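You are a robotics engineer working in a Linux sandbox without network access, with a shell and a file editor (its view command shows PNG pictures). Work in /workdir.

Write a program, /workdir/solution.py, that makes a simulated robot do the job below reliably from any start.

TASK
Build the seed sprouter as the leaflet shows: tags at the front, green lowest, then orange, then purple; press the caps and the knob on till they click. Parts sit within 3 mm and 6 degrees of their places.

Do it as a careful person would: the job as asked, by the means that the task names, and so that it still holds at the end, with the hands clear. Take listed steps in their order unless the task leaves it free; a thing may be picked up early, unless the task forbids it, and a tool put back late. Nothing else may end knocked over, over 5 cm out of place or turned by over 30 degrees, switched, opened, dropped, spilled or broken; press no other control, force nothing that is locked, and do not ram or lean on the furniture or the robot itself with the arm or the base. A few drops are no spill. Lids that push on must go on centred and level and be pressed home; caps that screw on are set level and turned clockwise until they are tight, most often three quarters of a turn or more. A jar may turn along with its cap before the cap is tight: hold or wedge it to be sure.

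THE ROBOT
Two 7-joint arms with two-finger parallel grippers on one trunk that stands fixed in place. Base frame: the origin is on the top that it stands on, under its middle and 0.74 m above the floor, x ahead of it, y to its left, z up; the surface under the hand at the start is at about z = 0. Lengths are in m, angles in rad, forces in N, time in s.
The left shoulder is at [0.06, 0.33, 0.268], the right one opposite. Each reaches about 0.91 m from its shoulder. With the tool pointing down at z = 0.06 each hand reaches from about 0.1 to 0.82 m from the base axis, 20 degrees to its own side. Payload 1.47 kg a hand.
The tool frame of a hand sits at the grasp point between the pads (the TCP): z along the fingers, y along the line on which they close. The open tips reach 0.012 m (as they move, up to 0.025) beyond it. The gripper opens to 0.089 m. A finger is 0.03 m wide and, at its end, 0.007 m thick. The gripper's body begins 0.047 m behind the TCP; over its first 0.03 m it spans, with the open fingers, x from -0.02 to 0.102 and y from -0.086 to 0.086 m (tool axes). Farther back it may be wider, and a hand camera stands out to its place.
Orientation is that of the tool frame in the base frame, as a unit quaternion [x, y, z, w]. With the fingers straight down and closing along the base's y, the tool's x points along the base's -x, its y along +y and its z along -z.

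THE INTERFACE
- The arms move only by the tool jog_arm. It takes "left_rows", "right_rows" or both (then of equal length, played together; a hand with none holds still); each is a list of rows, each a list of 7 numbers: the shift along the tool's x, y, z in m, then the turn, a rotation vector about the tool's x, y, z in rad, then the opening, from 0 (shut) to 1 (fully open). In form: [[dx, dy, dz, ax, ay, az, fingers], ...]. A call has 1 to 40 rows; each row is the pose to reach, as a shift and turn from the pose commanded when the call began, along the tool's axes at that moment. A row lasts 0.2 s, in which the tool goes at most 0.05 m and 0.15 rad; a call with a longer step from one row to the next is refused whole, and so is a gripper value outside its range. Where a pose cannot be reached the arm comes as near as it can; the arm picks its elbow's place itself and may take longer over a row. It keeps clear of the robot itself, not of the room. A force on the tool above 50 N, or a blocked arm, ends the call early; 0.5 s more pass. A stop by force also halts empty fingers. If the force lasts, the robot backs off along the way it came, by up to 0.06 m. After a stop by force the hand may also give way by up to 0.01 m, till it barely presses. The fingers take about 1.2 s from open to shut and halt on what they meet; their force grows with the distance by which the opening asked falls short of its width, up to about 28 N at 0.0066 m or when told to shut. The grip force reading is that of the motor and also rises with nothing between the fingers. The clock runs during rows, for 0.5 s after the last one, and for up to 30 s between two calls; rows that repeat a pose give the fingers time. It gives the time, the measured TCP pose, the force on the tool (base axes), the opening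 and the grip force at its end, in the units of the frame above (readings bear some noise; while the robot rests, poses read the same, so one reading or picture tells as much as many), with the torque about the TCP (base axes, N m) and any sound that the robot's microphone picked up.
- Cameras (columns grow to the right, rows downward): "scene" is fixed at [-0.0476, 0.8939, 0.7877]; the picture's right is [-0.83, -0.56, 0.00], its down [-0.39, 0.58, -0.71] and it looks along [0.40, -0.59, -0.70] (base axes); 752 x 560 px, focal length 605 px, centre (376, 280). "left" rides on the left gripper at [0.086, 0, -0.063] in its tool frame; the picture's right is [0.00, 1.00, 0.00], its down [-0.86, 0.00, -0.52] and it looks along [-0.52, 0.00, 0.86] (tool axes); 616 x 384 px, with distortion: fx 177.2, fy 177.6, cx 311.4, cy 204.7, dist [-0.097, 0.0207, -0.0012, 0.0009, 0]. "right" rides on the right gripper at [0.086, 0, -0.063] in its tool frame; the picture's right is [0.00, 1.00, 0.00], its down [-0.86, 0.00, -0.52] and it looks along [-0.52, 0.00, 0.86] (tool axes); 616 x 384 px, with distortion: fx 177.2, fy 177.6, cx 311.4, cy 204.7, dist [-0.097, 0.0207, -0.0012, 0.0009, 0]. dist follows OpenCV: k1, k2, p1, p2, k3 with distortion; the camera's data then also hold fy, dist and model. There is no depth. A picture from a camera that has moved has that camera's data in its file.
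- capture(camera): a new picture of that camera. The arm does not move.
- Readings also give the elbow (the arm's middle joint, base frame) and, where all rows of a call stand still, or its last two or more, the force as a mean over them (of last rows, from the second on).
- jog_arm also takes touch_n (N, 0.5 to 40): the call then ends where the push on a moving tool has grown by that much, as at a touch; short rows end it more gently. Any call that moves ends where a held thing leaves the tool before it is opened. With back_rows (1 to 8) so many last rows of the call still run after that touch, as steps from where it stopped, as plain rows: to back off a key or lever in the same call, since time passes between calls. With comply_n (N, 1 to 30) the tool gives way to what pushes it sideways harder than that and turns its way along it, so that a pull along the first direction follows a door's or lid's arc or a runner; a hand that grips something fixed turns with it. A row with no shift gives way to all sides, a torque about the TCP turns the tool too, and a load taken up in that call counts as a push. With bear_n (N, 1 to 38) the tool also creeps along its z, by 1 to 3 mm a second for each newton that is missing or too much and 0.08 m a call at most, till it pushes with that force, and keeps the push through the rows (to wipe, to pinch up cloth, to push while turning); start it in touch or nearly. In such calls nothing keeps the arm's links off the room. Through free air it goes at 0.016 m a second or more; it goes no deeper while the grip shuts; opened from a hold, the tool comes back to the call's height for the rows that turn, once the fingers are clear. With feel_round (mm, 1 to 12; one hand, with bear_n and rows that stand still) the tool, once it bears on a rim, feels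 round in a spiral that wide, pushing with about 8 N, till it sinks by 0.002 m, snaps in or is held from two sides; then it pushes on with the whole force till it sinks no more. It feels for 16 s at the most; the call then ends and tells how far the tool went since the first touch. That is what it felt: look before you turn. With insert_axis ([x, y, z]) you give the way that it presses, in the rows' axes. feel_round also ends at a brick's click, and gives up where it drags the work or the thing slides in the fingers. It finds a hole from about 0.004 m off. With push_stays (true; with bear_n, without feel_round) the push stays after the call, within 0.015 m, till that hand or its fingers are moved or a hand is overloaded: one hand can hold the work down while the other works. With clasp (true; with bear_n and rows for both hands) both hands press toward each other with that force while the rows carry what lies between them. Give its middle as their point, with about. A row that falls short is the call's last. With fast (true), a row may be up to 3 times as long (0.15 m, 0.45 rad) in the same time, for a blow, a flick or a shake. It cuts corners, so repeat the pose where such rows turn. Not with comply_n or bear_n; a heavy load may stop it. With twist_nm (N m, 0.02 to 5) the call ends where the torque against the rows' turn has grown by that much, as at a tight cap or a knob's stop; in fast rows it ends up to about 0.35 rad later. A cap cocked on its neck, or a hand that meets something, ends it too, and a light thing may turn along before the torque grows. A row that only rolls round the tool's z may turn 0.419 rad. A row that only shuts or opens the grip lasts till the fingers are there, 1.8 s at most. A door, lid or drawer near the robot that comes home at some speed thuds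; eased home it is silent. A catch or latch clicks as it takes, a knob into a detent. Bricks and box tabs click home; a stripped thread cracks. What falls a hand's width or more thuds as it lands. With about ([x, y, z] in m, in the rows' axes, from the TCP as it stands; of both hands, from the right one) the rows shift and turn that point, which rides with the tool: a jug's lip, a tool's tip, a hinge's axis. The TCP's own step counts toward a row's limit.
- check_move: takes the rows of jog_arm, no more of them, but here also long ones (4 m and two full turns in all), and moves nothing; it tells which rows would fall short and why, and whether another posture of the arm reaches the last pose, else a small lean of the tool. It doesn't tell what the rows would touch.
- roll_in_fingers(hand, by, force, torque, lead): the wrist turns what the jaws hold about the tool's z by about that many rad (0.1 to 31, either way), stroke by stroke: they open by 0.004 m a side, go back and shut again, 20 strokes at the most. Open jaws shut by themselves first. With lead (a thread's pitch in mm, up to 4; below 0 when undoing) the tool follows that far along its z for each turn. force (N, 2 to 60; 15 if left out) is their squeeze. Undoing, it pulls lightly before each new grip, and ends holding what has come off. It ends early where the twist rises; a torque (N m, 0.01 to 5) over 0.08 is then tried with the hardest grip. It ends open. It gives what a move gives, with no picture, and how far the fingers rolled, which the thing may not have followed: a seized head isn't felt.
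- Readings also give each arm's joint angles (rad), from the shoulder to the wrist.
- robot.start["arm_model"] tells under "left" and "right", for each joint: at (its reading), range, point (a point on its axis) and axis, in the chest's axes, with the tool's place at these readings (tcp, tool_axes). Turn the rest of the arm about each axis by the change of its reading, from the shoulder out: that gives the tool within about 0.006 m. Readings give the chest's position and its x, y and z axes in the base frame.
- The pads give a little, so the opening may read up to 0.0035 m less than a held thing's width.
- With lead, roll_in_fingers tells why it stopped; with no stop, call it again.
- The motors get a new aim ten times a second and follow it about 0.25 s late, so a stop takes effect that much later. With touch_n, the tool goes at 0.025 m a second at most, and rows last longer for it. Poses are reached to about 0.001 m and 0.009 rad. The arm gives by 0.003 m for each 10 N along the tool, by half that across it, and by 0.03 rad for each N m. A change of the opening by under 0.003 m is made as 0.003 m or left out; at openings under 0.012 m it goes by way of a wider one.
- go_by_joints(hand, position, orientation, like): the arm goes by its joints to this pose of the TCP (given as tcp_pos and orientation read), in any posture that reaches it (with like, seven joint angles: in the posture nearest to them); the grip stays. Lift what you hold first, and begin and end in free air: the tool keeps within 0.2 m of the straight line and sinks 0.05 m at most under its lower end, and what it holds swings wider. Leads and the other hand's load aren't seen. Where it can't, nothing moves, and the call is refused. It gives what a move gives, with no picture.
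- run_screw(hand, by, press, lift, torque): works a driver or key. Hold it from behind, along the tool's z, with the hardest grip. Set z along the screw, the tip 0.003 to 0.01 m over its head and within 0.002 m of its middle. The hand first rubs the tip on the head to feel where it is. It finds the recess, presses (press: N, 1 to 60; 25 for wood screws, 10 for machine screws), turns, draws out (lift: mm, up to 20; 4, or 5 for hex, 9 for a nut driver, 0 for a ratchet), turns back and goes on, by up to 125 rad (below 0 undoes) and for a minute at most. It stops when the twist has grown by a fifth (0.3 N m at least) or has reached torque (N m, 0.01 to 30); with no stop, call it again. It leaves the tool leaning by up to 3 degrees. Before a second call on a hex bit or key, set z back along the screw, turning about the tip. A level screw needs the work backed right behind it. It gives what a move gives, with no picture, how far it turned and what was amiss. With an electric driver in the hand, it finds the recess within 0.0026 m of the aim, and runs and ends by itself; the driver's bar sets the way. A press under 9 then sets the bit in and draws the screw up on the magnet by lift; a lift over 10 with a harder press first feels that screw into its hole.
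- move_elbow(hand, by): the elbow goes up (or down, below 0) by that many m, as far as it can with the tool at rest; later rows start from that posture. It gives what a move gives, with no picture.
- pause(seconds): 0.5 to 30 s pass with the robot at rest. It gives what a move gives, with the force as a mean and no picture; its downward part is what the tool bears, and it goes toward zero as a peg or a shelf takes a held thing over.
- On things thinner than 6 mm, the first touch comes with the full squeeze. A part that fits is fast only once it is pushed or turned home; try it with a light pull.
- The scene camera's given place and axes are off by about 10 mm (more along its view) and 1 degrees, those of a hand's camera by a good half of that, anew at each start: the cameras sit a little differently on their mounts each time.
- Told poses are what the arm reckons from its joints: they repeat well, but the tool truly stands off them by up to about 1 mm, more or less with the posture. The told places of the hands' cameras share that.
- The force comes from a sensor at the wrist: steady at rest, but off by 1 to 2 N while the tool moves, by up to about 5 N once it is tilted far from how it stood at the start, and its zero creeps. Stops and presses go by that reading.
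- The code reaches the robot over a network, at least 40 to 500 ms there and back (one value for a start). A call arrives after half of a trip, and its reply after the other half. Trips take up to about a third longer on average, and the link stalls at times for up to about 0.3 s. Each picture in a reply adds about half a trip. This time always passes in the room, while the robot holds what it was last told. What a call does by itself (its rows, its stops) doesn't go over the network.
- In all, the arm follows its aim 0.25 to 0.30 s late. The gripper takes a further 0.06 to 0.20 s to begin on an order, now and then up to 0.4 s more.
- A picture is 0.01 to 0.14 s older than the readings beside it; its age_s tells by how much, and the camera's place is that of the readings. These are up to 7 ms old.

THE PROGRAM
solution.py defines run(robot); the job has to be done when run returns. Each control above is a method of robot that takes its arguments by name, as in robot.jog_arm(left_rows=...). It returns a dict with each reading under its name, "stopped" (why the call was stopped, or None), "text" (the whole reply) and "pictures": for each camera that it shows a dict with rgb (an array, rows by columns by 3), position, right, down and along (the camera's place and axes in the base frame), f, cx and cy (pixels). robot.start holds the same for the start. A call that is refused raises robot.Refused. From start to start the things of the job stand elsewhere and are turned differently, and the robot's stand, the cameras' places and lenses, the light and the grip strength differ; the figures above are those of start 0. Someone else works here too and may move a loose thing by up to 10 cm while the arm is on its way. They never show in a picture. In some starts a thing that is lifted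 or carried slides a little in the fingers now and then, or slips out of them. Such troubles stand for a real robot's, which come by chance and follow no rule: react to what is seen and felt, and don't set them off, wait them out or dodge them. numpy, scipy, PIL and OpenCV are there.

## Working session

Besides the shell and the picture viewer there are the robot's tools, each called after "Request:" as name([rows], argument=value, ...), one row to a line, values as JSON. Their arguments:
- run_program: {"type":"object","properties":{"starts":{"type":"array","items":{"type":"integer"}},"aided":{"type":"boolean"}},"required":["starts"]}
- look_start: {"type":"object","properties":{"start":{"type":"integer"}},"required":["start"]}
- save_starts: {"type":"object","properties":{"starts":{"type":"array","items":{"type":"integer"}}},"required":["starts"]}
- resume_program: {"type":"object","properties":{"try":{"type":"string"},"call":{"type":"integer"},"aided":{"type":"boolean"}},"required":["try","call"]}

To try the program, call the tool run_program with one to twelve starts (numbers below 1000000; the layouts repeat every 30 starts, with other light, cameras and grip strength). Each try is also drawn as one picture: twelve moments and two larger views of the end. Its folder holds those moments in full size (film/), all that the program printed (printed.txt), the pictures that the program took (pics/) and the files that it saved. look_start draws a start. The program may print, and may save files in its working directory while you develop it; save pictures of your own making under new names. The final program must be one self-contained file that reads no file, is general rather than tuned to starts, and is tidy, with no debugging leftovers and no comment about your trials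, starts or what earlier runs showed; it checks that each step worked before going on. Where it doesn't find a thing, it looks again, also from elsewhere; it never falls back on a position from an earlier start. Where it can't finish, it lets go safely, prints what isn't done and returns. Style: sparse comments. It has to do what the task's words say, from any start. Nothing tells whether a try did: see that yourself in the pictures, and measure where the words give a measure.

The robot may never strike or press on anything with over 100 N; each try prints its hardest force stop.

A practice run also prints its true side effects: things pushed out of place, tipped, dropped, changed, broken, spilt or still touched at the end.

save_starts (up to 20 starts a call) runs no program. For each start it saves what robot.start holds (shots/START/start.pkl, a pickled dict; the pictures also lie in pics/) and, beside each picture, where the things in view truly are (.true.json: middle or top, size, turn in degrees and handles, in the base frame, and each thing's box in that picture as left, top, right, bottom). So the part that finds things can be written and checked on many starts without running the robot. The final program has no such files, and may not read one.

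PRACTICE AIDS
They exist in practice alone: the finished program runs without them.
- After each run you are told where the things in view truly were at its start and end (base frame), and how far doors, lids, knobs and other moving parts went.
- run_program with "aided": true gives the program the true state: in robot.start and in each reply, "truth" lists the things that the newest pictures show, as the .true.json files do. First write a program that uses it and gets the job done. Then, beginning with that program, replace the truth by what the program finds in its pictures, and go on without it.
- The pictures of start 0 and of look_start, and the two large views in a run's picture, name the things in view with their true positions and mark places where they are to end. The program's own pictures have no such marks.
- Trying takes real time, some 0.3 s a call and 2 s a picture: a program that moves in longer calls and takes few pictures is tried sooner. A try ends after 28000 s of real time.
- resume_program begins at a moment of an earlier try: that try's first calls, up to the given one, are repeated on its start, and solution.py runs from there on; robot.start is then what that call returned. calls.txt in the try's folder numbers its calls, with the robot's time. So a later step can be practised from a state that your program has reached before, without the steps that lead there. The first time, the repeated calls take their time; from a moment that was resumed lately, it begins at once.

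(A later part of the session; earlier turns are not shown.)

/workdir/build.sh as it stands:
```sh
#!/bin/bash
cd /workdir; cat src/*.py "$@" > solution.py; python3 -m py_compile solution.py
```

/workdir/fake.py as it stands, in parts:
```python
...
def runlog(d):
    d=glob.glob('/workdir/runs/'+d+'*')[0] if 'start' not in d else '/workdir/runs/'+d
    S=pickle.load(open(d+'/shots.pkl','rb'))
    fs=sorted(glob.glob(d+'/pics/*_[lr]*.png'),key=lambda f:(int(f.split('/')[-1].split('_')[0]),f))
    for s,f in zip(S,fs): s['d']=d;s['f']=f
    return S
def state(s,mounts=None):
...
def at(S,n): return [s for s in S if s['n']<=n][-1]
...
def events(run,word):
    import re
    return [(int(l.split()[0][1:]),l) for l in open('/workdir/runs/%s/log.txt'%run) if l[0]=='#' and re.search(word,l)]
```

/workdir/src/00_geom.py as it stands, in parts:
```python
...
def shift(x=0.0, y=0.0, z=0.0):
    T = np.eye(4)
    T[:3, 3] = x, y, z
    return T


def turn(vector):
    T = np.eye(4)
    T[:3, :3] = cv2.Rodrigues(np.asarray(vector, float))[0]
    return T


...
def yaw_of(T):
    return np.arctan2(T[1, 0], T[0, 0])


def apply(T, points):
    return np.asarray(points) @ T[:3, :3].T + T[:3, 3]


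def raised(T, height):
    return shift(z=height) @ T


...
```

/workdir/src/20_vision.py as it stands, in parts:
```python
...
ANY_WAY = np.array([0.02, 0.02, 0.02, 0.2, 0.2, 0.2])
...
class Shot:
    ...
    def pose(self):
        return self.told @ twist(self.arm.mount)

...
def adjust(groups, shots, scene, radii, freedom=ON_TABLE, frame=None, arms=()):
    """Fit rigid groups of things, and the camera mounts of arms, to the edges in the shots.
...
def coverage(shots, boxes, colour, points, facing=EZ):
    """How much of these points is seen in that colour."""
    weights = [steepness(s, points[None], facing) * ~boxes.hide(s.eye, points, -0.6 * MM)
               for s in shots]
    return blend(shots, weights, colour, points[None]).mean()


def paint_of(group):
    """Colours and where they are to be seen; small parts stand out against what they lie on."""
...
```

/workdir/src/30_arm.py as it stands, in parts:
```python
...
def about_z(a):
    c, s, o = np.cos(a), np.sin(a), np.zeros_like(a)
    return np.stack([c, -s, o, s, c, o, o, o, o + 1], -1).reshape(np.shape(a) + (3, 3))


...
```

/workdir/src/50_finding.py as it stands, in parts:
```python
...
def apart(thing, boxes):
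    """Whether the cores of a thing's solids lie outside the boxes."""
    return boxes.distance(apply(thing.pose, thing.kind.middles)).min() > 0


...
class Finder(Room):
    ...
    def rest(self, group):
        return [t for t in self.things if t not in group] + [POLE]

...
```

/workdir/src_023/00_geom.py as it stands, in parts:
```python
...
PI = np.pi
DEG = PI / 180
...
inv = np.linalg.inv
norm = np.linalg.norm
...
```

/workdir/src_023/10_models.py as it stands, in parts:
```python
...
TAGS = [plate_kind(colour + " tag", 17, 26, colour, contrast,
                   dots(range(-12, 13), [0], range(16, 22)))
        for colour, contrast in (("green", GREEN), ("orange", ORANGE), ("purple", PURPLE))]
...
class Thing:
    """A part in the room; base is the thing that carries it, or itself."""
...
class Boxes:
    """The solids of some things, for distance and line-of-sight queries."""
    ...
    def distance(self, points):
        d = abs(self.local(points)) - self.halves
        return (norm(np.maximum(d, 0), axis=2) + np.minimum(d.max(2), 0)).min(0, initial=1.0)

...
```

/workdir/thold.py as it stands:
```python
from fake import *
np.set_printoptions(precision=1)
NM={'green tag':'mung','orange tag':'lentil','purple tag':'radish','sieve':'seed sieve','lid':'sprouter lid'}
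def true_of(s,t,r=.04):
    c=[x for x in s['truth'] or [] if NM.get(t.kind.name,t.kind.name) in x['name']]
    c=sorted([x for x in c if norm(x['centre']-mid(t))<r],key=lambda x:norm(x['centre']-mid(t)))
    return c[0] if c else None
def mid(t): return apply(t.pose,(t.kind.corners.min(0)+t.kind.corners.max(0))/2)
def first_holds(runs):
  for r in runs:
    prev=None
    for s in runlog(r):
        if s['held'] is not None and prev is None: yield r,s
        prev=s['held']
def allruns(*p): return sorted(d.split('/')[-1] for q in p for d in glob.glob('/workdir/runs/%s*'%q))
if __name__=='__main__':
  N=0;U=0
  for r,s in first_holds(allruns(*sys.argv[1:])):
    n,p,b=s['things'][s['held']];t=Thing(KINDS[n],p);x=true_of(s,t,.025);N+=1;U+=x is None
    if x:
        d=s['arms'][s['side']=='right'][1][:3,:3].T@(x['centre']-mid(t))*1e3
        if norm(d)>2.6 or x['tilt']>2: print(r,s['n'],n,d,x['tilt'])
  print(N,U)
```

```bash
cd /workdir && cat src/60*.py src/70*.py
```

```text
def both_ways(*spots):
    return [(x, y, yaw + half) for x, y, yaw in spots for half in (0, 180)]


Grip = namedtuple("Grip", "width slack depth spots")
Plan = namedtuple("Plan", "cost arm hold width goal")
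NO_PLAN = Plan(np.inf, None, None, None, None)
ALL_ROUND = [(0, 0, yaw) for yaw in range(0, 360, 30)]
GRIPS = {TRAY: Grip(3, 19, 22, both_ways((0, 56.5, 0), (56.5, 0, 90), (-56.5, 0, 90))),
         SIEVE: Grip(3, 19, 18, both_ways((0, 0, 90), (0, -24, 90), (0, 24, 90))),
         DIVIDER: Grip(3, 13, 13.5, [(20, 0, 0), (-20, 0, 180)]),
         LID: Grip(10, 18, 13, ALL_ROUND),
         KNOB: Grip(24, 14, 17, ALL_ROUND),
         CAP: Grip(14.6, 11, 14, ALL_ROUND),
         **{tag: Grip(3, 13, 14, both_ways((0, 0, 0))) for tag in TAGS}}
TILTS = np.radians([0, 20, -20, 35, -35, 42, -42, 52, -52])
RELEASE = 7 * MM
HANDOVER = 28 * MM
MEETING = shift(0.36, 0, 0.22)
DEAD_END = 12


def upright(pose):
    return pose[2, 2] > 0.6


def pinch(frame, tilt):
    """Tool pose with the fingertips at a frame's origin; a tilted finger uses its lower corner."""
    return frame @ DOWN @ turn(EY * tilt) @ shift(6.6 * MM * np.sign(tilt), 0, -TIP)


def grasps(kind, pose):
    """Tool poses that take a part, each with the width between the fingers and a price."""
    grip = GRIPS[kind]
    if upright(pose):
        for tilt, (x, y, yaw) in product(TILTS[:7 if kind in ROUND else 5], grip.spots):
            z = kind.height - (grip.depth - 7.3 * abs(np.sin(tilt))) * MM
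            price = 4 * abs(tilt) + (0.5 + 2 * abs(tilt)) * (kind is SIEVE and y != 0)
            yield pinch(pose @ flat(x * MM, y * MM, z, yaw * DEG), tilt), grip.width * MM, price
        return
    half_width, half_depth, half_height = kind.halves[0]
    # This slanted grasp serves a part both lying and standing.
    frame = flat(0, 15 * MM - half_height, max(half_depth, 6.4 * MM), -PI / 2)
    slanted = inv(lying(kind)) @ pinch(frame, 58 * DEG)
    on_its_head = upright(reversed_pose(kind, pose))
    if 2 * half_width < FULL_OPENING:
        for T in alike(kind, reversed_pose(kind, pose)) if on_its_head else [pose]:
            yield T @ slanted, 2 * half_width, 0
    if on_its_head:
        return
    aside = HANDOVER if kind is DIVIDER else min(half_width + 1.7 * MM, 15 * MM)
    variants = [(tilt, 0) for tilt in TILTS] + [(0, aside), (0, -aside)]
    for y, (tilt, x), quarter in product((0, 4 * MM, -4 * MM), variants, range(4)):
        width = 2 * (half_width if quarter % 2 else half_height)
        z = max(half_depth - 5 * MM, 0.7 * MM) + 6.8 * MM * abs(np.sin(tilt))
        frame = pose @ inv(lying(kind)) @ flat(0, 0, z, quarter * PI / 2) @ shift(x, y)
        if width < FULL_OPENING:
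            price = 2 * abs(tilt) + 200 * abs(y) + (kind in ROUND) * (60 * abs(x) + 1 - quarter % 2)
            yield pinch(frame, tilt), width, price


class Planner(Finder):
    """Chooses the arm, the grasp and, where one grasp will not do, a place to set a part down."""

    def effort(self, arm, T, opening, boxes):
        """The price of working at a tool pose and of rising from it."""
        if T[2, 2] > -0.45:
            return np.inf
        cost = 0
        for rise in (0, 0.03, 0.06):
            found = arm.posture(raised(T, rise))
            if not found or self.clearance(arm, found[0], boxes, raised(T, rise), opening) < 0.3 * MM:
                return np.inf
            cost = max(cost, found[1])
        hand, stand = arm.hand(T, FULL_OPENING), self.other(arm).stand
        gaps = ball_gap(hand, arm.column), ball_gap(np.vstack([hand, arm.balls(found[0])]), stand)
        crowding = sum(max(0.1 - g, 0) + 20 * max(0.025 - g, 0) for g in gaps)
        return cost + 8 * crowding + 1.5 * max(-T[1, 3] * arm.outward, 0)

    def takes(self, thing, pose, extra=(), enough=np.inf):
        """Ways to take the thing at pose, cheapest first."""
        boxes = self.obstacles(thing)
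        points = apply(pose, thing.kind.points)
        touching = [t for t in self.things if Boxes([t]).distance(points).min() < 4 * MM]
        around = self.obstacles(*self.group(thing), *touching, extra=extra)
        found = []
        for (T, width, price), arm in product(grasps(thing.kind, pose), self.arms):
            opening = width + GRIPS[thing.kind].slack * MM
            hand = arm.hand(T, opening)
            room = (around.distance(hand[:, :3]) - hand[:, 3]).min()
            if room > 4 * MM and len(found) < enough:
                cost = price + 50 * max(0.02 - room, 0) + self.effort(arm, T, opening, boxes)
                beside = (boxes.distance(hand[:, :3] + 5 * MM * EZ) - hand[:, 3]).min()
                cost += 400 * max(5 * MM - beside, 0)
                cost += sum(0.3 + (gap(T, tried)[1] < 0.4) for a, tried in thing.failed if a is arm)
                if cost < np.inf:
                    found.append(Plan(cost, arm, inv(T) @ pose, width, None))
        return sorted(found, key=lambda plan: plan.cost)

    def direct(self, thing, takes, goals):
        boxes, best = self.obstacles(thing), NO_PLAN
        for take, goal in product(takes, goals):
            if take.cost < best.cost - 0.1:
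                tool = goal @ inv(take.hold)
                cost = take.cost + self.effort(take.arm, tool, take.width + RELEASE, boxes)
                if cost < best.cost:
                    best = take._replace(cost=cost, goal=goal)
        return best

    def free_spots(self, thing):
        """Empty places on the table, those that are roomy and handy for both arms first."""
        spots = dots(range(200, 701, 25), range(-600, 601, 25), [0])
        edge = np.array([self.on_table(spot) for spot in spots])
        reach = np.array([norm((spots - arm.shoulder)[:, :2], axis=1) for arm in self.arms])
        room = np.min([self.obstacles(thing).distance(spots), edge - 0.04], 0) - thing.kind.radius
        room = np.minimum(room, reach.min(0) - 0.21)
        merit = np.minimum(room, 0.08) - 0.1 * reach.max(0) - 0.2 * np.maximum(reach.min(0) - 0.5, 0)
        chosen = []
        for k in np.argsort(-merit):
            if room[k] > 0.015 and all(norm(spots[k] - spot) > 0.07 for spot in chosen):
                chosen.append(spots[k])
        return chosen[:16]

    def detour(self, thing, takes, attitude, goals):
        """A plan to set the thing down in that attitude, where it can be taken on to goals.

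        Without goals, it is to be stood up on the same spot afterwards.
        """
        best, grown = NO_PLAN, [Thing(SPROUTER, self.basin.pose)]
        for rank, spot in enumerate(self.free_spots(thing)):
            poses = [flat(*spot, k * PI / 6) @ attitude for k in range(12)]
            for pose in poses[:1] if thing.kind in ROUND and upright(attitude) else poses:
                first = self.direct(thing, takes[:8], alike(thing.kind, pose))
                if first.cost < best.cost:
                    second = self.direct(thing, self.takes(thing, pose, grown, 12),
                                         goals or alike(thing.kind, shift(*spot)))
                    cost = first.cost + min(second.cost, DEAD_END)
                    best = first._replace(cost=cost) if cost < best.cost else best
            if takes and best.cost < takes[0].cost + 0.8 + 0.2 * rank:
                break
        return best

    def meeting(self, thing, takes):
        """A plan to hold a lying plate out by one end, its top toward the other hand."""
        plans = [self.direct(thing, [take],
                             alike(thing.kind, MEETING @ turn(EX * take.arm.outward * PI / 4)))
                 for take in takes if abs(take.hold[0, 3]) > 0.9 * HANDOVER]
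        return min(plans, key=lambda plan: plan.cost, default=NO_PLAN)

    def plan(self, thing, seat, aside=False):
        """The next transfer of a thing toward its seat, and whether it ends there."""
        kind, takes, goals = thing.kind, self.takes(thing, thing.pose), alike(thing.kind, seat)
        if upright(thing.pose):
            plan = NO_PLAN if aside or thing.pose[2, 2] < 0.9999 else self.direct(thing, takes, goals)
            if plan.cost < np.inf:
                return plan, True
            plan = self.detour(thing, takes, np.eye(4), goals)
        else:
            if kind is DIVIDER:
                plan = self.meeting(thing, takes)
            else:
                plan = self.detour(thing, [t for t in takes if t.hold[2, 2] < -0.8], np.eye(4), goals)
            if plan.cost > 3:
                turned = self.detour(thing, takes, lying(kind), None)
                plan = turned if turned.cost < plan.cost - 1.5 else plan
        if plan.cost == np.inf:
            raise Blocked("no way to take the " + kind.name)
        return plan, False


FIRST_FLOOR = 0.039
STOREY = 0.035
IN_HAND = np.array([4 * MM, 0.5 * MM, 4 * MM, 0.005, 0.02, 0.005])
IN_PLANE = np.array([1, 0, 1, 0, 1, 0])
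LOOSE = np.array([5 * MM, 5 * MM, 5 * MM, 0.05, 0.05, 0.05])
# How far above its seat, in mm, a part may stop and still have entered it.
ENTERED = {TRAY: 2.5, SIEVE: 2.5, CAP: 10, DIVIDER: 6, LID: 2.5, KNOB: 8, **dict.fromkeys(TAGS, 5)}


def steps():
    """Each part and its seat in the basin's frame, in the leaflet's order."""
    for level, tag in enumerate(TAGS):
        floor = FIRST_FLOOR + level * STOREY
        yield TRAY, shift(z=floor)
        yield SIEVE, shift(z=floor + 0.004)
        yield CAP, shift(0.026, 0.026, floor + 0.005)
        yield tag, shift(0, -0.0782, floor + 0.012)
        yield DIVIDER, shift(z=floor + 0.010)
    yield LID, shift(z=floor + STOREY)
    yield KNOB, shift(z=floor + STOREY + 0.011)


class Builder(Planner):
    def find_mouth(self, thing, shot):
        """Turn a round part end for end if the end that faces the camera belies its pose."""
        kind = thing.kind
        z = min((0, kind.height), key=lambda z: norm(apply(thing.pose, z * EZ) - shot.eye))
        centre, rim = (sample(shot.image, shot.project(apply(thing.pose, circles([r], z / MM))[None]))
                       [0, :, 0] for r in (1.5, 0.75 * kind.halves[0, 0] / MM))
        self.note("mouth", centre.mean() / np.median(rim), z == 0, norm(thing.middle - shot.eye))
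        if (centre.mean() < 0.75 * np.median(rim)) != (z == 0):
            thing.pose = reversed_pose(kind, thing.pose)
        thing.checked = True

    def find_top(self, thing, shot):
        """Turn a lying plate so that its lettering or notch is where the picture has it."""
        kind = thing.kind
        thing.pose = min((thing.pose, reversed_pose(kind, thing.pose)), key=lambda T: np.mean(
            sample(shot.image, shot.project(apply(T, kind.blank)[None])) @ kind.bodies[0][1]))

    def look_into(self, thing):
        """Look at one end of a lying round part from low down."""
        arm = min(self.arms, key=lambda arm: abs(norm(arm.shoulder - thing.middle) - 0.48)
                  + 0.3 * sum(a is arm for a, _ in thing.failed))
        axis = np.arctan2(thing.pose[1, 2], thing.pose[0, 2])
        turns = [tool_down(0, 0, 0, axis + end) @ turn(-EY * tilt * DEG)
                 for tilt in (25, 12, 0) for end in (0, PI)]
        self.find_mouth(thing, self.locate(arm, thing, turns, (38, 48, 28), 0.112))

    def inspect(self, arm, thing, tool):
        level = tool_down(0, 0, 0, yaw_of(tool))
        if thing.kind in PLATES and upright(thing.pose):
            sides = [level @ turn(EZ * a) for a in (-PI / 2, PI / 2)]
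            shot = self.locate(arm, thing, sides, (25, 38), 0.17)
        else:
            shot = self.locate(arm, thing, [level, tool] if upright(thing.pose) else [level])
        if thing.kind in PLATES and thing.pose[2, 2] < 0.99:
            self.find_top(thing, shot)
        if thing.kind.front and not self.face(thing, [shot], self.rest([thing])):
            self.face(thing, [shot] + self.all_round(thing.kind, thing.middle), self.rest([thing]))
        if thing.kind in ROUND and abs(thing.pose[2, 2]) > 0.9:
            self.find_mouth(thing, shot)

    def check_hold(self, arm, shot):
        """Correct the hold if the picture shows that a large part has slid in the fingers."""
        first, frame = arm.pose @ arm.first_hold, arm.pose @ shift(z=0.018)
        trials = [Thing(arm.held.kind, raised(first, -z * MM)) for z in (0, 5, 10, 15)]
        support = [adjust([[t]], [shot], [], (5, 3, 2), IN_HAND, frame)[0] for t in trials]
        best = np.argmax([s - 10 * abs(first - t.pose)[2, 3] for s, t in zip(support, trials)])
        slide = untwist(inv(frame) @ trials[best].pose @ inv(first) @ frame)
        self.note("hold", support[best], slide[[0, 2, 4]] / MM)
        if support[best] > 0.5:
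            arm.held.pose = frame @ twist(slide * IN_PLANE) @ inv(frame) @ first
            arm.hold = inv(arm.pose) @ arm.held.pose

    def close_on(self, arm, thing, width):
        arm.grip(0)
        if not max(width - 3.5 * MM, 1.5 * MM) < arm.width < width + 1.5 * MM:
            thing.fallen = True
            raise Trouble("the fingers missed the " + thing.kind.name)

    def take(self, thing, plan):
        arm, hold, tool = plan.arm, plan.hold, thing.pose @ inv(plan.hold)
        arm.opening = plan.width + GRIPS[thing.kind].slack * MM
        self.travel(arm, backed(tool, 0.045), [tool])
        if not self.refine(thing, self.shoot(arm)):
            raise Trouble("the %s is not where it was" % thing.kind.name)
        tool = thing.pose @ inv(hold)
        arm.move(backed(tool, 0.042))
        if arm.feel(tool, 6, 4 * MM)["stopped"] and gap(arm.pose, tool)[0] > 3 * MM:
            raise Trouble("the fingers met something above the " + thing.kind.name)
        if thing.kind in PLATES and not upright(thing.pose):
            arm.feel(backed(tool, -4 * MM), 2, 0.5 * MM)
        self.close_on(arm, thing, plan.width)
        arm.hold = arm.first_hold = twist(untwist(inv(arm.pose) @ tool) * IN_PLANE) @ hold
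        arm.held = thing.base = thing
        thing.guesses = [thing.pose]
        arm.move(raised(tool, 0.008), step=0.003)
        arm.move(raised(tool, 0.06), step=0.015)

    def let_go(self, arm):
        arm.held = None
        arm.grip(min(arm.width + RELEASE, FULL_OPENING))
        arm.move(backed(arm.aim, 0.02), backed(arm.aim, 0.07), step=0.015)

    def set_down(self, arm, goal):
        thing, tool = arm.held, goal @ inv(arm.hold)
        self.travel(arm, raised(tool, 0.045), [tool])
        arm.move(raised(tool, 0.025))
        arm.feel(raised(tool, -8 * MM), 5 if thing.kind is DIVIDER else 2, 1.5 * MM)
        self.note("down", (arm.pose - tool)[2, 3] / MM)
        thing.pose = y_down(thing.kind, goal)
        self.let_go(arm)

    def hand_over(self, arm, goal):
        """Hold a plate out by its edges, for the other hand to take by its faces."""
        thing, other, tool = arm.held, self.other(arm), goal @ inv(arm.hold)
        x, grip = -np.sign(inv(arm.hold)[0, 3]) * HANDOVER, GRIPS[thing.kind]
        other.opening = (grip.width + grip.slack) * MM
        z = thing.kind.height - grip.depth * MM
        catch = min((pinch(goal @ flat(x, 0, z, yaw), 0) for yaw in (0, PI)),
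                    key=lambda T: self.effort(other, T, other.opening, self.obstacles()))
        self.travel(arm, backed(tool, 0.12))
        self.travel(other, backed(catch, 0.12))
        arm.move(tool, step=0.02)
        other.move(backed(catch, 0.03), step=0.02)
        other.feel(catch, 4, 3 * MM)
        self.close_on(other, thing, grip.width * MM)
        other.held = thing
        other.hold = other.first_hold = inv(catch) @ goal
        self.let_go(arm)
        other.move(backed(catch, 0.07), step=0.02)

    def line_up(self, arm, seat):
        """Hover over the seat until a picture confirms the hold and the sprouter's place."""
        basin = self.basin
        rise = max(t.pose[2, 3] + t.kind.height for t in self.group(basin)) + 0.02 - seat[2, 3]
        for _ in range(4):
            before = basin.pose @ seat @ inv(arm.hold)
            self.travel(arm, raised(before, rise), [before])
            shot = self.shoot(arm)
            if arm.held.kind in LARGE:
                self.check_hold(arm, shot)
            if not self.refine(basin, shot):
                self.locate(arm, basin, [before])
                continue
            tool = basin.pose @ seat @ inv(arm.hold)
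            if np.dot(gap(before, tool), (1, 0.1)) < 5 * MM:
                arm.move(raised(tool, rise - 6 * MM))
                return tool
        raise Trouble("the %s cannot be lined up" % arm.held.kind.name)

    def lower(self, arm, tool, tries):
        """Let the part down; while it stands on a rim, try the likeliest spot not yet tried."""
        kind = arm.held.kind
        spots = np.stack(np.meshgrid(*[np.linspace(-4, 4, 41)] * 2), -1)
        along, across = (spots @ tool[:2, :2]).transpose(2, 0, 1)
        odds = (1 + (along / 2.4) ** 2 + (across / 1.8) ** 2) ** -2.5
        T, clear = tool, (8 if kind in LARGE else 13) * MM
        for _ in range(tries):
            arm.feel(raised(T, -8 * MM), 8 if kind in ROUND else 3.5, 1.5 * MM)
            *tried, short = (arm.pose - tool)[:3, 3] / MM
            self.note("short", short, np.array(tried), (T - tool)[:2, 3] / MM)
            if short < -6:
                raise Trouble("the %s meets no seat" % kind.name)
            if short < ENTERED[kind] or arm.clicked:
                return True
            for spot in (tried, (T - tool)[:2, 3] / MM):
                odds *= 1 - 0.8 * np.exp(-(norm(spots - spot, axis=2) / 0.75) ** 4)
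            T = shift(*spots.reshape(-1, 2)[cv2.blur(odds, (5, 5)).argmax()] * MM) @ tool
            arm.move(raised(arm.aim, clear), raised(T, short * MM + clear), step=0.008)
        return False

    def push_home(self, arm, thing):
        """Press on a part with the shut fingers; returns how far above its seat it then stands."""
        top = raised(thing.pose @ inv(arm.first_hold), GRIPS[thing.kind].depth * MM)
        arm.grip(0)
        arm.move(raised(top, 0.02))
        arm.feel(raised(top, -0.012), 4, 1.5 * MM)
        self.note("TAP", (arm.pose - top)[2, 3] / MM)
        if thing.kind in ROUND:
            arm.press(42, 4 * MM)
        high = arm.pose[2, 3] - top[2, 3]
        arm.move(raised(arm.aim, 0.06), step=0.015)
        return high

    def looks_seated(self, arm, thing):
        shot, seat = self.shoot(arm), inv(self.basin.pose) @ thing.pose
        self.refine(self.basin, shot)
        thing.pose = self.basin.pose @ seat
        trial = Thing(thing.kind, thing.pose)
        support = adjust([[trial]], [shot], self.rest([thing]), (5, 3, 2, 2), LOOSE)[0]
        self.note("confirm", support, untwist(inv(thing.pose) @ trial.pose) / MM)
        return support > 0.6 and gap(thing.pose, trial.pose)[0] < 3 * MM

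    def insert(self, arm, seat):
        thing, arm.clicked = arm.held, False
        for tries in (6, 14):
            tool, pose = self.line_up(arm, seat), self.basin.pose @ seat
            thing.guesses = [pose, raised(pose, 8 * MM)]
            if self.lower(arm, tool, tries):
                break
        else:
            raise Trouble("the %s does not go in" % thing.kind.name)
        if thing.kind in ROUND:
            arm.press(36, 3 * MM)
        high = (arm.pose @ arm.first_hold - pose)[2, 3]
        thing.pose = pose
        with suppress(Blocked):
            self.let_go(arm)
        if not (arm.clicked if thing.kind in ROUND
                else abs(high) < 2 * MM and self.looks_seated(arm, thing)):
            thing.astray = True
            if not (-5 * MM < self.push_home(arm, thing) < 2.5 * MM or arm.clicked):
                raise Trouble("the %s did not go home" % thing.kind.name)
            if thing.kind in ROUND and not arm.clicked:
                print("The %s is pressed down, but no click was heard." % thing.kind.name)
        thing.base, thing.astray = self.basin, False
        self.things.sort(key=lambda t: t is thing)

    def transfer(self, thing, seat, aside):
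        """Carry a thing one stage on its way to its seat."""
        if thing.astray or thing.fallen and len(thing.failed) % 3 == 2:
            self.find_part(thing)
        if thing.kind in ROUND and not upright(thing.pose) and not thing.checked:
            self.look_into(thing)
        plan, last = self.plan(thing, self.basin.pose @ seat, aside)
        self.note("plan", thing.kind.name, plan.arm.side, plan.cost, last, plan.goal[:3, 3])
        before, tool = thing.pose, thing.pose @ inv(plan.hold)
        thing.failed.append((plan.arm, tool))
        self.inspect(plan.arm, thing, tool)
        distance, angle = gap(before, thing.pose)
        self.note("seen", distance / MM, angle)
        if distance > 6 * MM or angle > 0.15:
            thing.failed.pop()
            return
        self.take(thing, plan)
        if last:
            self.insert(plan.arm, inv(self.basin.pose) @ plan.goal)
        elif gap(plan.goal, MEETING)[0] < MM:
            self.hand_over(plan.arm, plan.goal)
        else:
            self.set_down(plan.arm, plan.goal)
        thing.failed = []

    def unload(self, arm, seat):
        """Set the held part down on a free spot."""
        thing, takes = arm.held, [Plan(0, arm, arm.hold, arm.width, None)]
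        plan = self.detour(thing, takes, np.eye(4), alike(thing.kind, self.basin.pose @ seat))
        if plan.goal is None:
            plan = self.detour(thing, takes, lying(thing.kind), None)
        if plan.goal is None:
            raise Blocked("no place to set the %s down" % thing.kind.name)
        self.set_down(arm, plan.goal)

    def clear_hands(self, seat):
        """Put down what is still held, if need be right where it is, and draw back."""
        for arm in self.arms:
            if arm.held:
                with suppress(Trouble):
                    arm.move(raised(arm.aim, 0.04), step=0.01)
                    self.unload(arm, seat)
            if arm.held:
                arm.held.astray = True
                with suppress(Trouble):
                    arm.feel(raised(arm.aim, -arm.aim[2, 3]), 2, 3 * MM)
            if arm.held or self.clearance(arm, arm.q, self.obstacles()) < 0.01:
                with suppress(Trouble):
                    self.let_go(arm)

    def attempt(self, thing, seat, aside=False):
        """Try a transfer, ending with empty hands; True once the thing is in its seat."""
        try:
            self.transfer(thing, seat, aside)
        except Lost:
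            raise
        except Trouble as trouble:
            self.note("TROUBLE", trouble)
        finally:
            self.clear_hands(seat)
        return thing.base is self.basin

    def lay_out(self):
        """Stand the caps up, and get them and the knob out of the growing sprouter's way."""
        grown, seats = [Thing(SPROUTER, self.basin.pose)], dict(steps())
        for thing in [t for t in self.things if t.kind in ROUND]:
            for _ in range(8):
                takes = self.takes(thing, thing.pose, grown, 12) if upright(thing.pose) else []
                if takes and takes[0].cost < 1.3 and not thing.astray and thing.pose[2, 3] < MM:
                    break
                self.attempt(thing, seats[thing.kind], aside=True)

    def fetch(self, kind, seat):
        loose = [t for t in self.things if t.kind is kind and t.base is not self.basin]
        loose.sort(key=lambda t: norm(t.middle - self.basin.middle) - upright(t.pose))
        if not any(self.attempt(thing, seat) for thing in (3 * loose)[:3] for _ in range(10)):
            raise Trouble("the %s could not be brought to its seat" % kind.name)

    def park(self):
        for arm in sorted(self.arms, key=lambda arm: -arm.pose[1, 3] * arm.outward):
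            with suppress(Trouble):
                self.travel(arm, tool_down(0.38, 0.45 * arm.outward, 0.34, 0))

    def build(self):
        todo = list(steps())
        try:
            self.survey()
            self.lay_out()
            while todo:
                self.fetch(*todo[0])
                del todo[0]
            print("The sprouter is built.")
        except (Trouble, self.robot.Refused) as trouble:
            self.note("STOPPED", trouble)
            print("Stopped: %s. Not done: %s." % (trouble, ", ".join(k.name for k, _ in todo)))
        self.park()


def run(robot):
    Builder(robot).build()
```

```bash
cd /workdir && cat kin.py && cat tex2.py && cat dev_log.py && ./build.sh dev_log.py
```

```text
from fake import *
import traceback
import os;FLIP=float(os.environ.get('FLIP',0))
L=pickle.load(open('layouts.pkl','rb'))
def jog(self,poses,**o):
    T=poses[-1];f=self.posture(T)
    if f is None: raise Blocked('unreachable row %s'%T[:3,3])
    self.q=f[0];self.pose=self.aim=T;self.width=self.opening or W.lastwidth;W.rows+=len(poses)+3
    if self.held: self.held.pose=T@self.hold
    self.clicked=True
    return {'stopped':None,'text':''}
Arm.jog=jog
class K(Builder):
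    rows=0
    def note(s,*a):
        if a[0] in('TROUBLE','STOPPED'): s.out.append('[%s]'%a[1])
        if a[0]=='plan': s.out.append('%s%s:%s%.1f%s'%(a[1][:3],'' if a[4] else '*',a[2][0],a[3],'(%.0fs)'%(time.time()-s.t) if time.time()-s.t>4 else ''))
    def plan(s,*a): s.t=time.time();p=Builder.plan(s,*a);s.lastwidth=p[0].width;return p
    def shoot(s,*a): return None
    def rate(s,*a): return 1
    def face(s,*a,**k): return 1
    def check_hold(s,*a): pass
    def looks_seated(s,*a): return True
    def lower(s,arm,T,n): return arm.jog([T])
    def find_top(s,*a): pass
    def refine(s,*a): return True
    def push_home(s,*a): return 0
    def press(s,*a): return True
    def find_mouth(s,c,sh):
        if (not c.checked and not upright(c.pose) and rng.random()<.5) or (upright(c.pose) and rng.random()<FLIP): c.pose=reversed_pose(c.kind,c.pose)
        c.checked=True
    def survey(s): pass
    def drive(s,arm,way,goal):
        o=s.other(arm);g=min(ball_gap(arm.balls(q),o.balls(o.q)) for q in way)
        if g<.02:
            q=min(way,key=lambda q:ball_gap(arm.balls(q),o.balls(o.q)));A,B=arm.balls(q),o.balls(o.q);D=norm(A[:,None,:3]-B[None,:,:3],axis=2)-A[:,None,3]-B[None,:,3]
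            s.out.append('[ARMS %.3f %s %s %s]'%(g,np.array(np.unravel_index(D.argmin(),D.shape)),arm.forward(q)[0][:3,3].round(2),o.pose[:3,3].round(2)))
        s.rows+=len(way);arm.jog([goal])
for s in [int(a) for a in sys.argv[1:]] or sorted(L):
    rng=np.random.default_rng(s);W=K(Fake(s));W.out=[];th,W.table=L[s%30]
    W.things=[Thing(KINDS[n],p) for n,p,b in th]
    for t,(n,p,b) in zip(W.things,th):
        if n=='cap': t.pose=y_down(CAP,p)
        if b!=n: t.base=next(x for x in W.things if x.kind.name==b)
    try:
        for a in W.arms: a.jog([tool_down(.44,.33*a.outward,.34,0)])
        W.build()
    except Trouble as e:
        W.out.append('FAIL %s @%s'%(e,[f.name for f in traceback.extract_tb(e.__traceback__)][2:]))
        tb=e.__traceback__
        while tb.tb_next: tb=tb.tb_next
        V=tb.tb_frame.f_locals
    print(s,'%.0fs'%(W.rows*.2),*W.out,flush=True)
from thold import *
r='023_start27';S=runlog(r);G=[p for n,p,b in at(S,530)['things'] if n=='orange tag']
for n,l in events(r,'EXAMINE'):
    if not 540<n<820: continue
    ss=[s for s in S if s['n']<=n][-4:];W,_=state(ss[0]);shots=[state(s)[1] for s in ss]
    if norm((np.mean([s.eye for s in shots],0)-G[0][:3,3])[:2])>.05: continue
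    t=[t for t in W.things if t.kind is TAGS[1]][0];t.fallen=True;t.guesses=G;out=[]
    W.all_round=lambda *a:shots;W.note=lambda *a:out.append(a[-1]);t0=time.time()
    ok=W.examine(t,G[0],[x for x in W.things if x.kind is not LEAFLET]);x=true_of(ss[-1],t,.06)
    print(n,l.split()[-1],ok,np.round(out[-1],2),'tilt %.0f'%(np.arccos(np.clip(t.pose[2,2],-1,1))/DEG),t.pose[2,1].round(2),x and ((mid(t)-x['centre'])*1e3,x['tilt']),'%.0fs'%(time.time()-t0))
sheet([crop(s,G[0][:3,3]+[0,0,.013],30,6) for s in shots],4)


import pickle,time,traceback
np.set_printoptions(precision=2,suppress=True,linewidth=170)
LOG=open('log.txt','w',buffering=1);STATE={'n':0,'clock':0,'truth':None,'shots':[]}
def note(*a): print('#%d t%.0f'%(STATE['n'],STATE['clock']),*[round(float(x),3) if isinstance(x,(float,np.floating)) else x for x in a],file=LOG)
Builder.note=Arm.note=staticmethod(note)
class Spy:
    def __init__(s,r): s.r=r;s.start=r.start;s.Refused=r.Refused
    def __getattr__(s,name):
        def f(**k):
            try: r=getattr(s.r,name)(**k)
            except s.Refused as e: note('REFUSED',name,e);raise
            STATE['n']+=1;STATE['clock']=r.get('clock',STATE['clock'])
            if r.get('truth') and name=='capture': STATE['truth']=r['truth']
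            if name!='capture':
                sd=k.get('hand') or ('left' if 'left_rows' in k else 'right')
                o={a:b for a,b in k.items() if 'rows' not in a and name=='jog_arm'}
                ex=[l for l in r['text'].split('\n') if l and not l.startswith(('left_','right_','chest','clock','left joints','right joints'))];ex=[l.replace('the force on the tool changed by as much as was asked','TOUCH').split('; the commanded')[0] for l in ex]
                if o or r['stopped'] or ex or name!='jog_arm':
                    note('   ',name,sd,o,'pos',np.array(r[sd+'_tcp_pos'])*1000,'F',r[sd+'_wrist_force'],'w',r[sd+'_gripper_width'],' / '.join(ex)[:330])
            return r
        return f
_shoot=Builder.shoot
def shoot(self,arm,reply=None):
    reply=reply or self.robot.capture(camera=arm.side)
    sh=_shoot(self,arm,reply)
    pic=dict(reply['pictures'][arm.side]);pic['rgb']=None
    STATE['shots'].append(dict(n=STATE['n'],side=arm.side,pic=pic,arms=[(b.q,b.pose,b.width) for b in self.arms],mounts=[b.mount for b in self.arms],
        things=[(t.kind.name,t.pose,t.base.kind.name) for t in self.things],held=self.things.index(arm.held) if arm.held in self.things else None,truth=reply.get('truth'),table=getattr(self,'table',None)))
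    return sh
Builder.shoot=shoot
def traced(name,show):
    f=getattr(Builder,name)
    def g(self,*a,**k):
        t=time.process_time();r=f(self,*a,**k);s=show(self,r,*a)
        if s is not None: note(name,*s,'(%.1fs)'%(time.process_time()-t))
        return r
    setattr(Builder,name,g)
traced('rate',lambda s,r,g,sh,*a:(g[0].kind.name,r,g[0].middle*1000) if a[1:] and len(sh)==1 else None)
traced('take_stock',lambda s,r,*a:([g[0].kind.name for g in r[0]],[b.mount*1000 for b in s.arms]))
traced('study_basin',lambda s,r,*a:([b.mount*1000 for b in s.arms],))
traced('face',lambda s,r,t,sh,*a:(t.kind.name,r,len(sh)) if t in s.things and (t.kind is BASIN or not r or len(sh)>1) else None)
traced('overlook',lambda s,r,*a:a)
NM={'green tag':'mung','orange tag':'lentil','purple tag':'radish','sieve':'seed sieve','lid':'sprouter lid'}
def true_of(t):
    m=apply(t.pose,(t.kind.corners.min(0)+t.kind.corners.max(0))/2)
    c=sorted([x for x in STATE['truth'] or [] if NM.get(t.kind.name,t.kind.name) in x['name']],key=lambda x:norm(x['centre']-m))
    return ((m*1000).round(),'tilt %.0f'%(np.arccos(np.clip(t.pose[2,2],-1,1))/DEG))+(('err',((m-c[0]['centre'])*1000).round(),'true tilt',c[0]['tilt']) if c else ())
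traced('find_part',lambda s,r,t:true_of(t))
traced('plan',lambda s,r,*a:())
_run=run
def run(robot):
    try: _run(Spy(robot))
    except Exception: note(traceback.format_exc());print('CRASH')
    note('end');pickle.dump(STATE['shots'],open('shots.pkl','wb'))
```

```bash
cd /workdir && (OMP_NUM_THREADS=1 timeout 550 python3 kin.py 21 9 12 19 29 0 1 2 3 4 5 6 7 8 10 > k1.txt 2>&1 &) ; OMP_NUM_THREADS=1 timeout 550 python3 kin.py 11 13 14 15 16 17 18 20 22 23 24 25 26 27 28 > k2.txt 2>&1; sleep 15; cat k1.txt k2.txt | sed -E 's/ (tra|sie|gre|ora|pur|div|lid|cap|kno):[lr][012]\.[0-9]( |$)/ /g;s/ (tra|sie|gre|ora|pur|div|lid|cap|kno):[lr][012]\.[0-9]( |$)/ /g'
```

```text
The sprouter is built.
21 610s cap*:l0.6(15s) cap*:r0.9 [no way to take the cap] [no way to take the cap] [no way to take the cap] [no way to take the cap] [no way to take the cap] [no way to take the cap] [no way to take the cap] [no way to take the cap] cap*:r1.0(6s) cap*:r1.2 gre:r0.2 cap:r0.3 sie:r0.2 cap*:l4.8(4s) cap*:l0.7 lid:l0.0 
The sprouter is built.
9 688s cap*:l4.8(6s) cap*:r1.0 cap*:r1.0 cap*:r0.7 cap*:r1.2(6s) cap*:r0.6 gre:l0.1 cap:r0.3 sie:l0.4 lid:l0.0 
The sprouter is built.
12 610s cap*:r1.2(14s) cap*:r1.1 cap*:r1.0(10s) cap*:r1.3 cap*:r1.8(14s) cap*:r1.0 gre:r0.0 cap:r0.1 sie:l1.2 lid:l0.1 
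The sprouter is built.
19 644s cap*:l1.5(18s) cap*:l0.5 cap*:l3.0(18s) cap*:l1.6 cap*:l1.6(13s) cap*:l1.1 gre:l0.6 cap:l0.0 sie:l3.1 lid:l0.0 
The sprouter is built.
29 620s cap*:r1.5(10s) cap*:r1.1 cap*:l0.5(10s) cap*:l0.7 cap*:r1.6 gre:l0.3 cap:r0.0 sie:r5.0 lid:r2.7 
The sprouter is built.
0 614s cap*:r1.8(4s) cap*:r0.6 cap*:l1.9 cap*:r0.9(7s) cap*:r0.9 gre:l0.2 cap:l0.1 sie:l0.4 lid:l0.0 
The sprouter is built.
1 649s kno*:l0.2 cap*:l1.1(11s) cap*:l0.8 cap*:l1.1(8s) cap*:l1.1 cap*:l1.1(7s) cap*:l0.6 gre:r0.1 cap:l0.2 sie:r0.1 lid:l0.0 
The sprouter is built.
2 579s cap*:l2.1 cap*:l1.3(10s) cap*:l0.5 cap*:r2.0 gre:r0.1 cap:r0.3 sie:l0.3 lid:l0.0 
The sprouter is built.
3 651s cap*:r1.1(17s) cap*:r1.1 cap*:r1.1(15s) cap*:r1.7 cap*:l0.9(14s) cap*:l1.5 gre:r0.1 cap:l0.2 sie:r0.1 lid:l0.0 
The sprouter is built.
4 606s kno*:r0.4 cap*:l1.4 cap*:r1.0(9s) cap*:r0.9 cap*:l1.6(11s) cap*:l1.0 gre:r0.0 cap:r0.0 sie:r1.6 lid:l0.0 
The sprouter is built.
5 644s cap*:l1.8(8s) cap*:l0.9 cap*:l2.3(8s) cap*:l0.9 cap*:l0.7(15s) cap*:l0.5 gre:r0.4 cap:l0.0 sie:l0.2 lid:l0.0 
The sprouter is built.
11 663s kno*:l2.1 cap*:r1.3 cap*:r0.8 cap*:r1.9 cap*:r0.5 cap*:l1.5(12s) cap*:r1.5 gre:l0.2 cap:r0.4 sie:l0.4 lid:l0.0 
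The sprouter is built.
13 639s cap*:l2.0(13s) cap*:r1.0 cap*:l1.1(8s) cap*:r0.9 cap*:l2.4(7s) cap*:r0.9 gre:r0.2 cap:r0.2 sie:l0.2 lid:l0.0 
The sprouter is built.
14 617s kno*:r1.7 cap*:l1.8 cap*:r1.3(11s) cap*:r1.4 cap*:l0.7(10s) cap*:l0.9 gre:r0.1 cap:l0.3 sie:r0.3 lid:l0.0 
The sprouter is built.
15 606s cap*:l1.9 cap*:l1.1 cap*:l3.4(7s) cap*:l1.1 cap*:l1.2 cap*:l0.9 gre:r0.0 cap:r0.1 sie:r0.0 lid:r0.2 
The sprouter is built.
16 599s cap*:r1.2(7s) cap*:r1.3 cap*:l1.5(8s) cap*:l1.3 cap*:r2.5(5s) cap*:r0.6 gre:r0.2 cap:l0.1 sie:l0.3 lid:l0.0 
The sprouter is built.
17 550s kno*:r2.4 cap*:r1.8 cap*:l2.0(12s) cap*:l1.4 cap*:r1.3 gre:r0.0 cap:r0.0 sie:r0.1 lid:r0.2 
The sprouter is built.
18 615s cap*:l1.6(11s) cap*:l0.8 cap*:l1.2(7s) cap*:l1.4 cap*:l0.9(4s) cap*:l0.8 gre:r0.0 sie:l3.0 tra:l0.3 div:r0.0 
The sprouter is built.
20 656s kno*:r0.1 cap*:r1.4(15s) cap*:r0.9 cap*:r0.9(11s) cap*:r1.3 cap*:r0.9(8s) cap*:r1.3 gre:r0.1 cap:r0.0 sie:l1.7 lid:l0.1 
The sprouter is built.
22 634s cap*:r0.9(13s) cap*:r0.4 cap*:r1.3(11s) cap*:r0.4 cap*:l1.4(11s) cap*:r1.7 gre:l0.2 cap:l0.0 sie:l0.1 lid:l0.0 
The sprouter is built.
23 641s kno*:r0.6 cap*:l2.3 cap*:l2.3(33s) cap*:l2.3 cap*:l0.5(5s) cap*:l0.5 gre:l0.7 div:l3.3 ora:l0.7 div:l3.3 pur:l0.7 div:l3.3 
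The sprouter is built.
24 649s cap*:l1.9(15s) cap*:l1.0 cap*:r1.6(13s) cap*:r1.3 cap*:l2.9(8s) cap*:r1.4 gre:r0.3 cap:l0.0 sie:l0.3 lid:l0.0 
The sprouter is built.
25 552s cap*:l2.0 cap*:l1.1(11s) cap*:l1.0 cap*:r1.4 gre:r0.1 cap:l0.3 sie:r0.3 lid:l0.0 
```

```bash
cd /workdir && (OMP_NUM_THREADS=1 timeout 550 python3 kin.py 6 7 8 10 26 27 28 > k1.txt 2>&1 &) ; OMP_NUM_THREADS=1 python3 tex2.py; cat thold.py | head -60
```

```text
547 0.0 False 0.0 tilt 0 0.0 (array([ -1.1,   3.1, -10. ]), 15) 7s
587 0.0 False 0.0 tilt 0 0.0 (array([ -0.3,   2.9, -10. ]), 15) 8s
639 0.0 False 0.0 tilt 0 0.0 (array([ -1.5,   2.1, -10. ]), 15) 8s
659 0.0 False 0.0 tilt 0 0.0 (array([ -6.5,   4.7, -10. ]), 15) 9s
680 0.0 False 0.0 tilt 0 0.0 (array([ -0. ,  -1.2, -10. ]), 15) 9s
692 0.0 False 0.0 tilt 0 0.0 (array([ -0. ,  -1.2, -10. ]), 15) 8s
748 0.0 False 0.0 tilt 0 0.0 (array([  1. ,   0.1, -10. ]), 15) 9s
787 0.0 False 0.0 tilt 0 0.0 (array([  1.1,   2.9, -10. ]), 15) 8s
from fake import *
np.set_printoptions(precision=1)
NM={'green tag':'mung','orange tag':'lentil','purple tag':'radish','sieve':'seed sieve','lid':'sprouter lid'}
def true_of(s,t,r=.04):
    c=[x for x in s['truth'] or [] if NM.get(t.kind.name,t.kind.name) in x['name']]
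    c=sorted([x for x in c if norm(x['centre']-mid(t))<r],key=lambda x:norm(x['centre']-mid(t)))
    return c[0] if c else None
def mid(t): return apply(t.pose,(t.kind.corners.min(0)+t.kind.corners.max(0))/2)
def first_holds(runs):
  for r in runs:
    prev=None
    for s in runlog(r):
        if s['held'] is not None and prev is None: yield r,s
        prev=s['held']
def allruns(*p): return sorted(d.split('/')[-1] for q in p for d in glob.glob('/workdir/runs/%s*'%q))
if __name__=='__main__':
  N=0;U=0
  for r,s in first_holds(allruns(*sys.argv[1:])):
    n,p,b=s['things'][s['held']];t=Thing(KINDS[n],p);x=true_of(s,t,.025);N+=1;U+=x is None
    if x:
        d=s['arms'][s['side']=='right'][1][:3,:3].T@(x['centre']-mid(t))*1e3
        if norm(d)>2.6 or x['tilt']>2: print(r,s['n'],n,d,x['tilt'])
  print(N,U)
```

View /workdir/v/a.png

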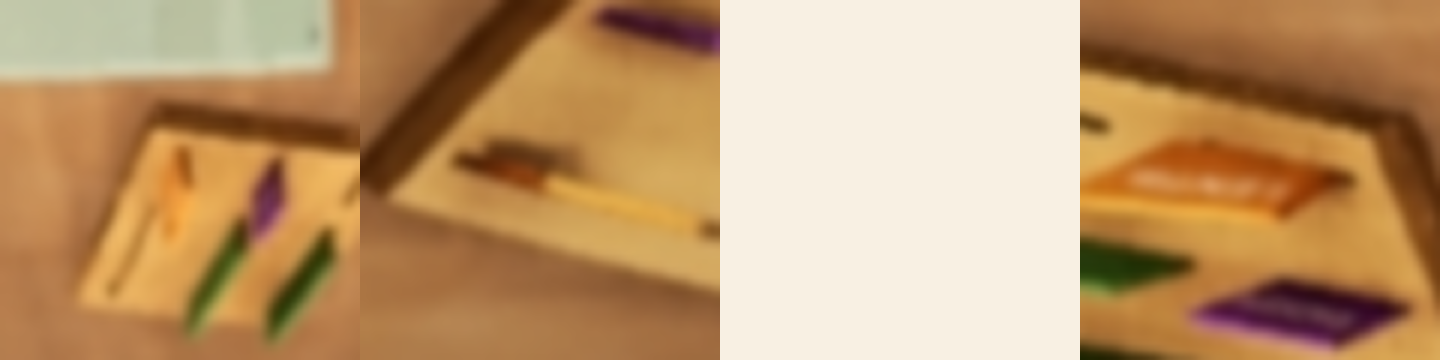

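```bash
cd /workdir && cat > tex3.py <<'EOF'
from thold import *
r='023_start27';S=runlog(r);G=[p for n,p,b in at(S,530)['things'] if n=='orange tag']
for n,l in events(r,'EXAMINE'):
    if not 540<n<700: continue
    ss=[s for s in S if s['n']<=n][-4:];W,_=state(ss[0]);shots=[state(s)[1] for s in ss]
    if norm((np.mean([s.eye for s in shots],0)-G[0][:3,3])[:2])>.05: continue
    t=[t for t in W.things if t.kind is TAGS[1]][0];t.fallen=True;t.pose=G[0];x=true_of(ss[-1],t,.06)
    scene=W.rest([t]);boxes=Boxes(scene);kind=t.kind;guess=G[0];about=shift(*t.middle)
    print(n,[s['n'] for s in ss],'true-guess',(x['centre']-mid(t))*1e3)
    res=[]
    for tilt, way in [(0, 0), *product((0.3, 0.6), yaw_of(guess) + np.arange(8) * PI / 4)]:
        T = about @ turn((tilt or 0) * about_z(way)[0]) @ inv(about) @ guess
        sunk = apply(guess, kind.corners)[:, 2].min() - apply(T, kind.corners)[:, 2].min()
        trial = Thing(kind, raised(T, sunk), fallen=True)
        adjust([[trial]], shots, scene, (9, 6, 4), ANY_WAY)
        sup=adjust([[trial]], shots, scene, (3,2,2), ANY_WAY)[0]
        paint=[coverage(shots,boxes,*e) for e in paint_of([trial])]
        res.append((norm(mid(trial)-x['centre'])*1e3,np.arccos(trial.pose[2,2])/DEG,sup,*paint,boxes.distance(apply(trial.pose,kind.points)).min()*1e3,apart(trial,boxes)))
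    for q in sorted(res)[:3]: print('  ',np.round(q,2).tolist())
EOF
python3 tex3.py; cat k1.txt | sed -E 's/ (tra|sie|gre|ora|pur|div|lid|cap|kno):[lr][012]\.[0-9]( |$)/ /g;s/ (tra|sie|gre|ora|pur|div|lid|cap|kno):[lr][012]\.[0-9]( |$)/ /g'
```

```text
547 [541, 543, 545, 547] true-guess [-0.1 -3.4  4. ]
   [0.73, 15.21, 0.73, 0.57, 0.8, -5.96, 1.0]
   [0.8, 15.98, 0.7, 0.57, 0.8, -5.75, 1.0]
   [0.8, 14.48, 0.72, 0.57, 0.8, -6.09, 1.0]
587 [581, 583, 585, 587] true-guess [-0.1 -3.4  4. ]
   [0.66, 14.44, 0.72, 0.54, 0.82, -6.32, 1.0]
   [0.79, 13.14, 0.72, 0.55, 0.82, -6.43, 1.0]
   [0.82, 13.07, 0.72, 0.55, 0.82, -6.39, 1.0]
639 [633, 635, 637, 639] true-guess [-0.1 -3.4  4. ]
   [1.01, 13.58, 0.77, 0.56, 0.81, -6.02, 1.0]
   [1.03, 13.11, 0.77, 0.56, 0.8, -5.99, 1.0]
   [1.05, 14.1, 0.77, 0.56, 0.81, -6.27, 1.0]
659 [653, 655, 657, 659] true-guess [-0.1 -3.4  4. ]
   [0.83, 13.39, 0.69, 0.56, 0.8, -6.43, 1.0]
   [0.84, 13.77, 0.7, 0.56, 0.8, -6.47, 1.0]
   [0.84, 13.46, 0.72, 0.56, 0.8, -6.43, 1.0]
680 [674, 676, 678, 680] true-guess [-0.1 -3.4  4. ]
   [1.15, 13.54, 0.69, 0.53, 0.83, -5.93, 1.0]
   [1.19, 14.06, 0.71, 0.53, 0.83, -5.71, 1.0]
   [1.2, 12.91, 0.72, 0.53, 0.83, -5.95, 1.0]
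692 [686, 688, 690, 692] true-guess [-0.1 -3.4  4. ]
   [0.93, 13.27, 0.68, 0.53, 0.81, -6.42, 1.0]
   [0.94, 13.77, 0.69, 0.53, 0.81, -6.43, 1.0]
   [0.95, 13.57, 0.71, 0.53, 0.81, -6.49, 1.0]
The sprouter is built.
6 612s cap*:r1.4(8s) cap*:r1.1 cap*:r0.9(9s) cap*:r1.0 cap*:l0.8(7s) cap*:l1.5 gre:r0.2 cap:r0.2 sie:r0.2 lid:l0.0 
The sprouter is built.
7 573s kno*:r0.4 cap*:l1.9 cap*:l1.2(9s) cap*:l1.2 cap*:l1.6 gre:r0.2 cap:l0.0 sie:l0.3 lid:l0.0 
```

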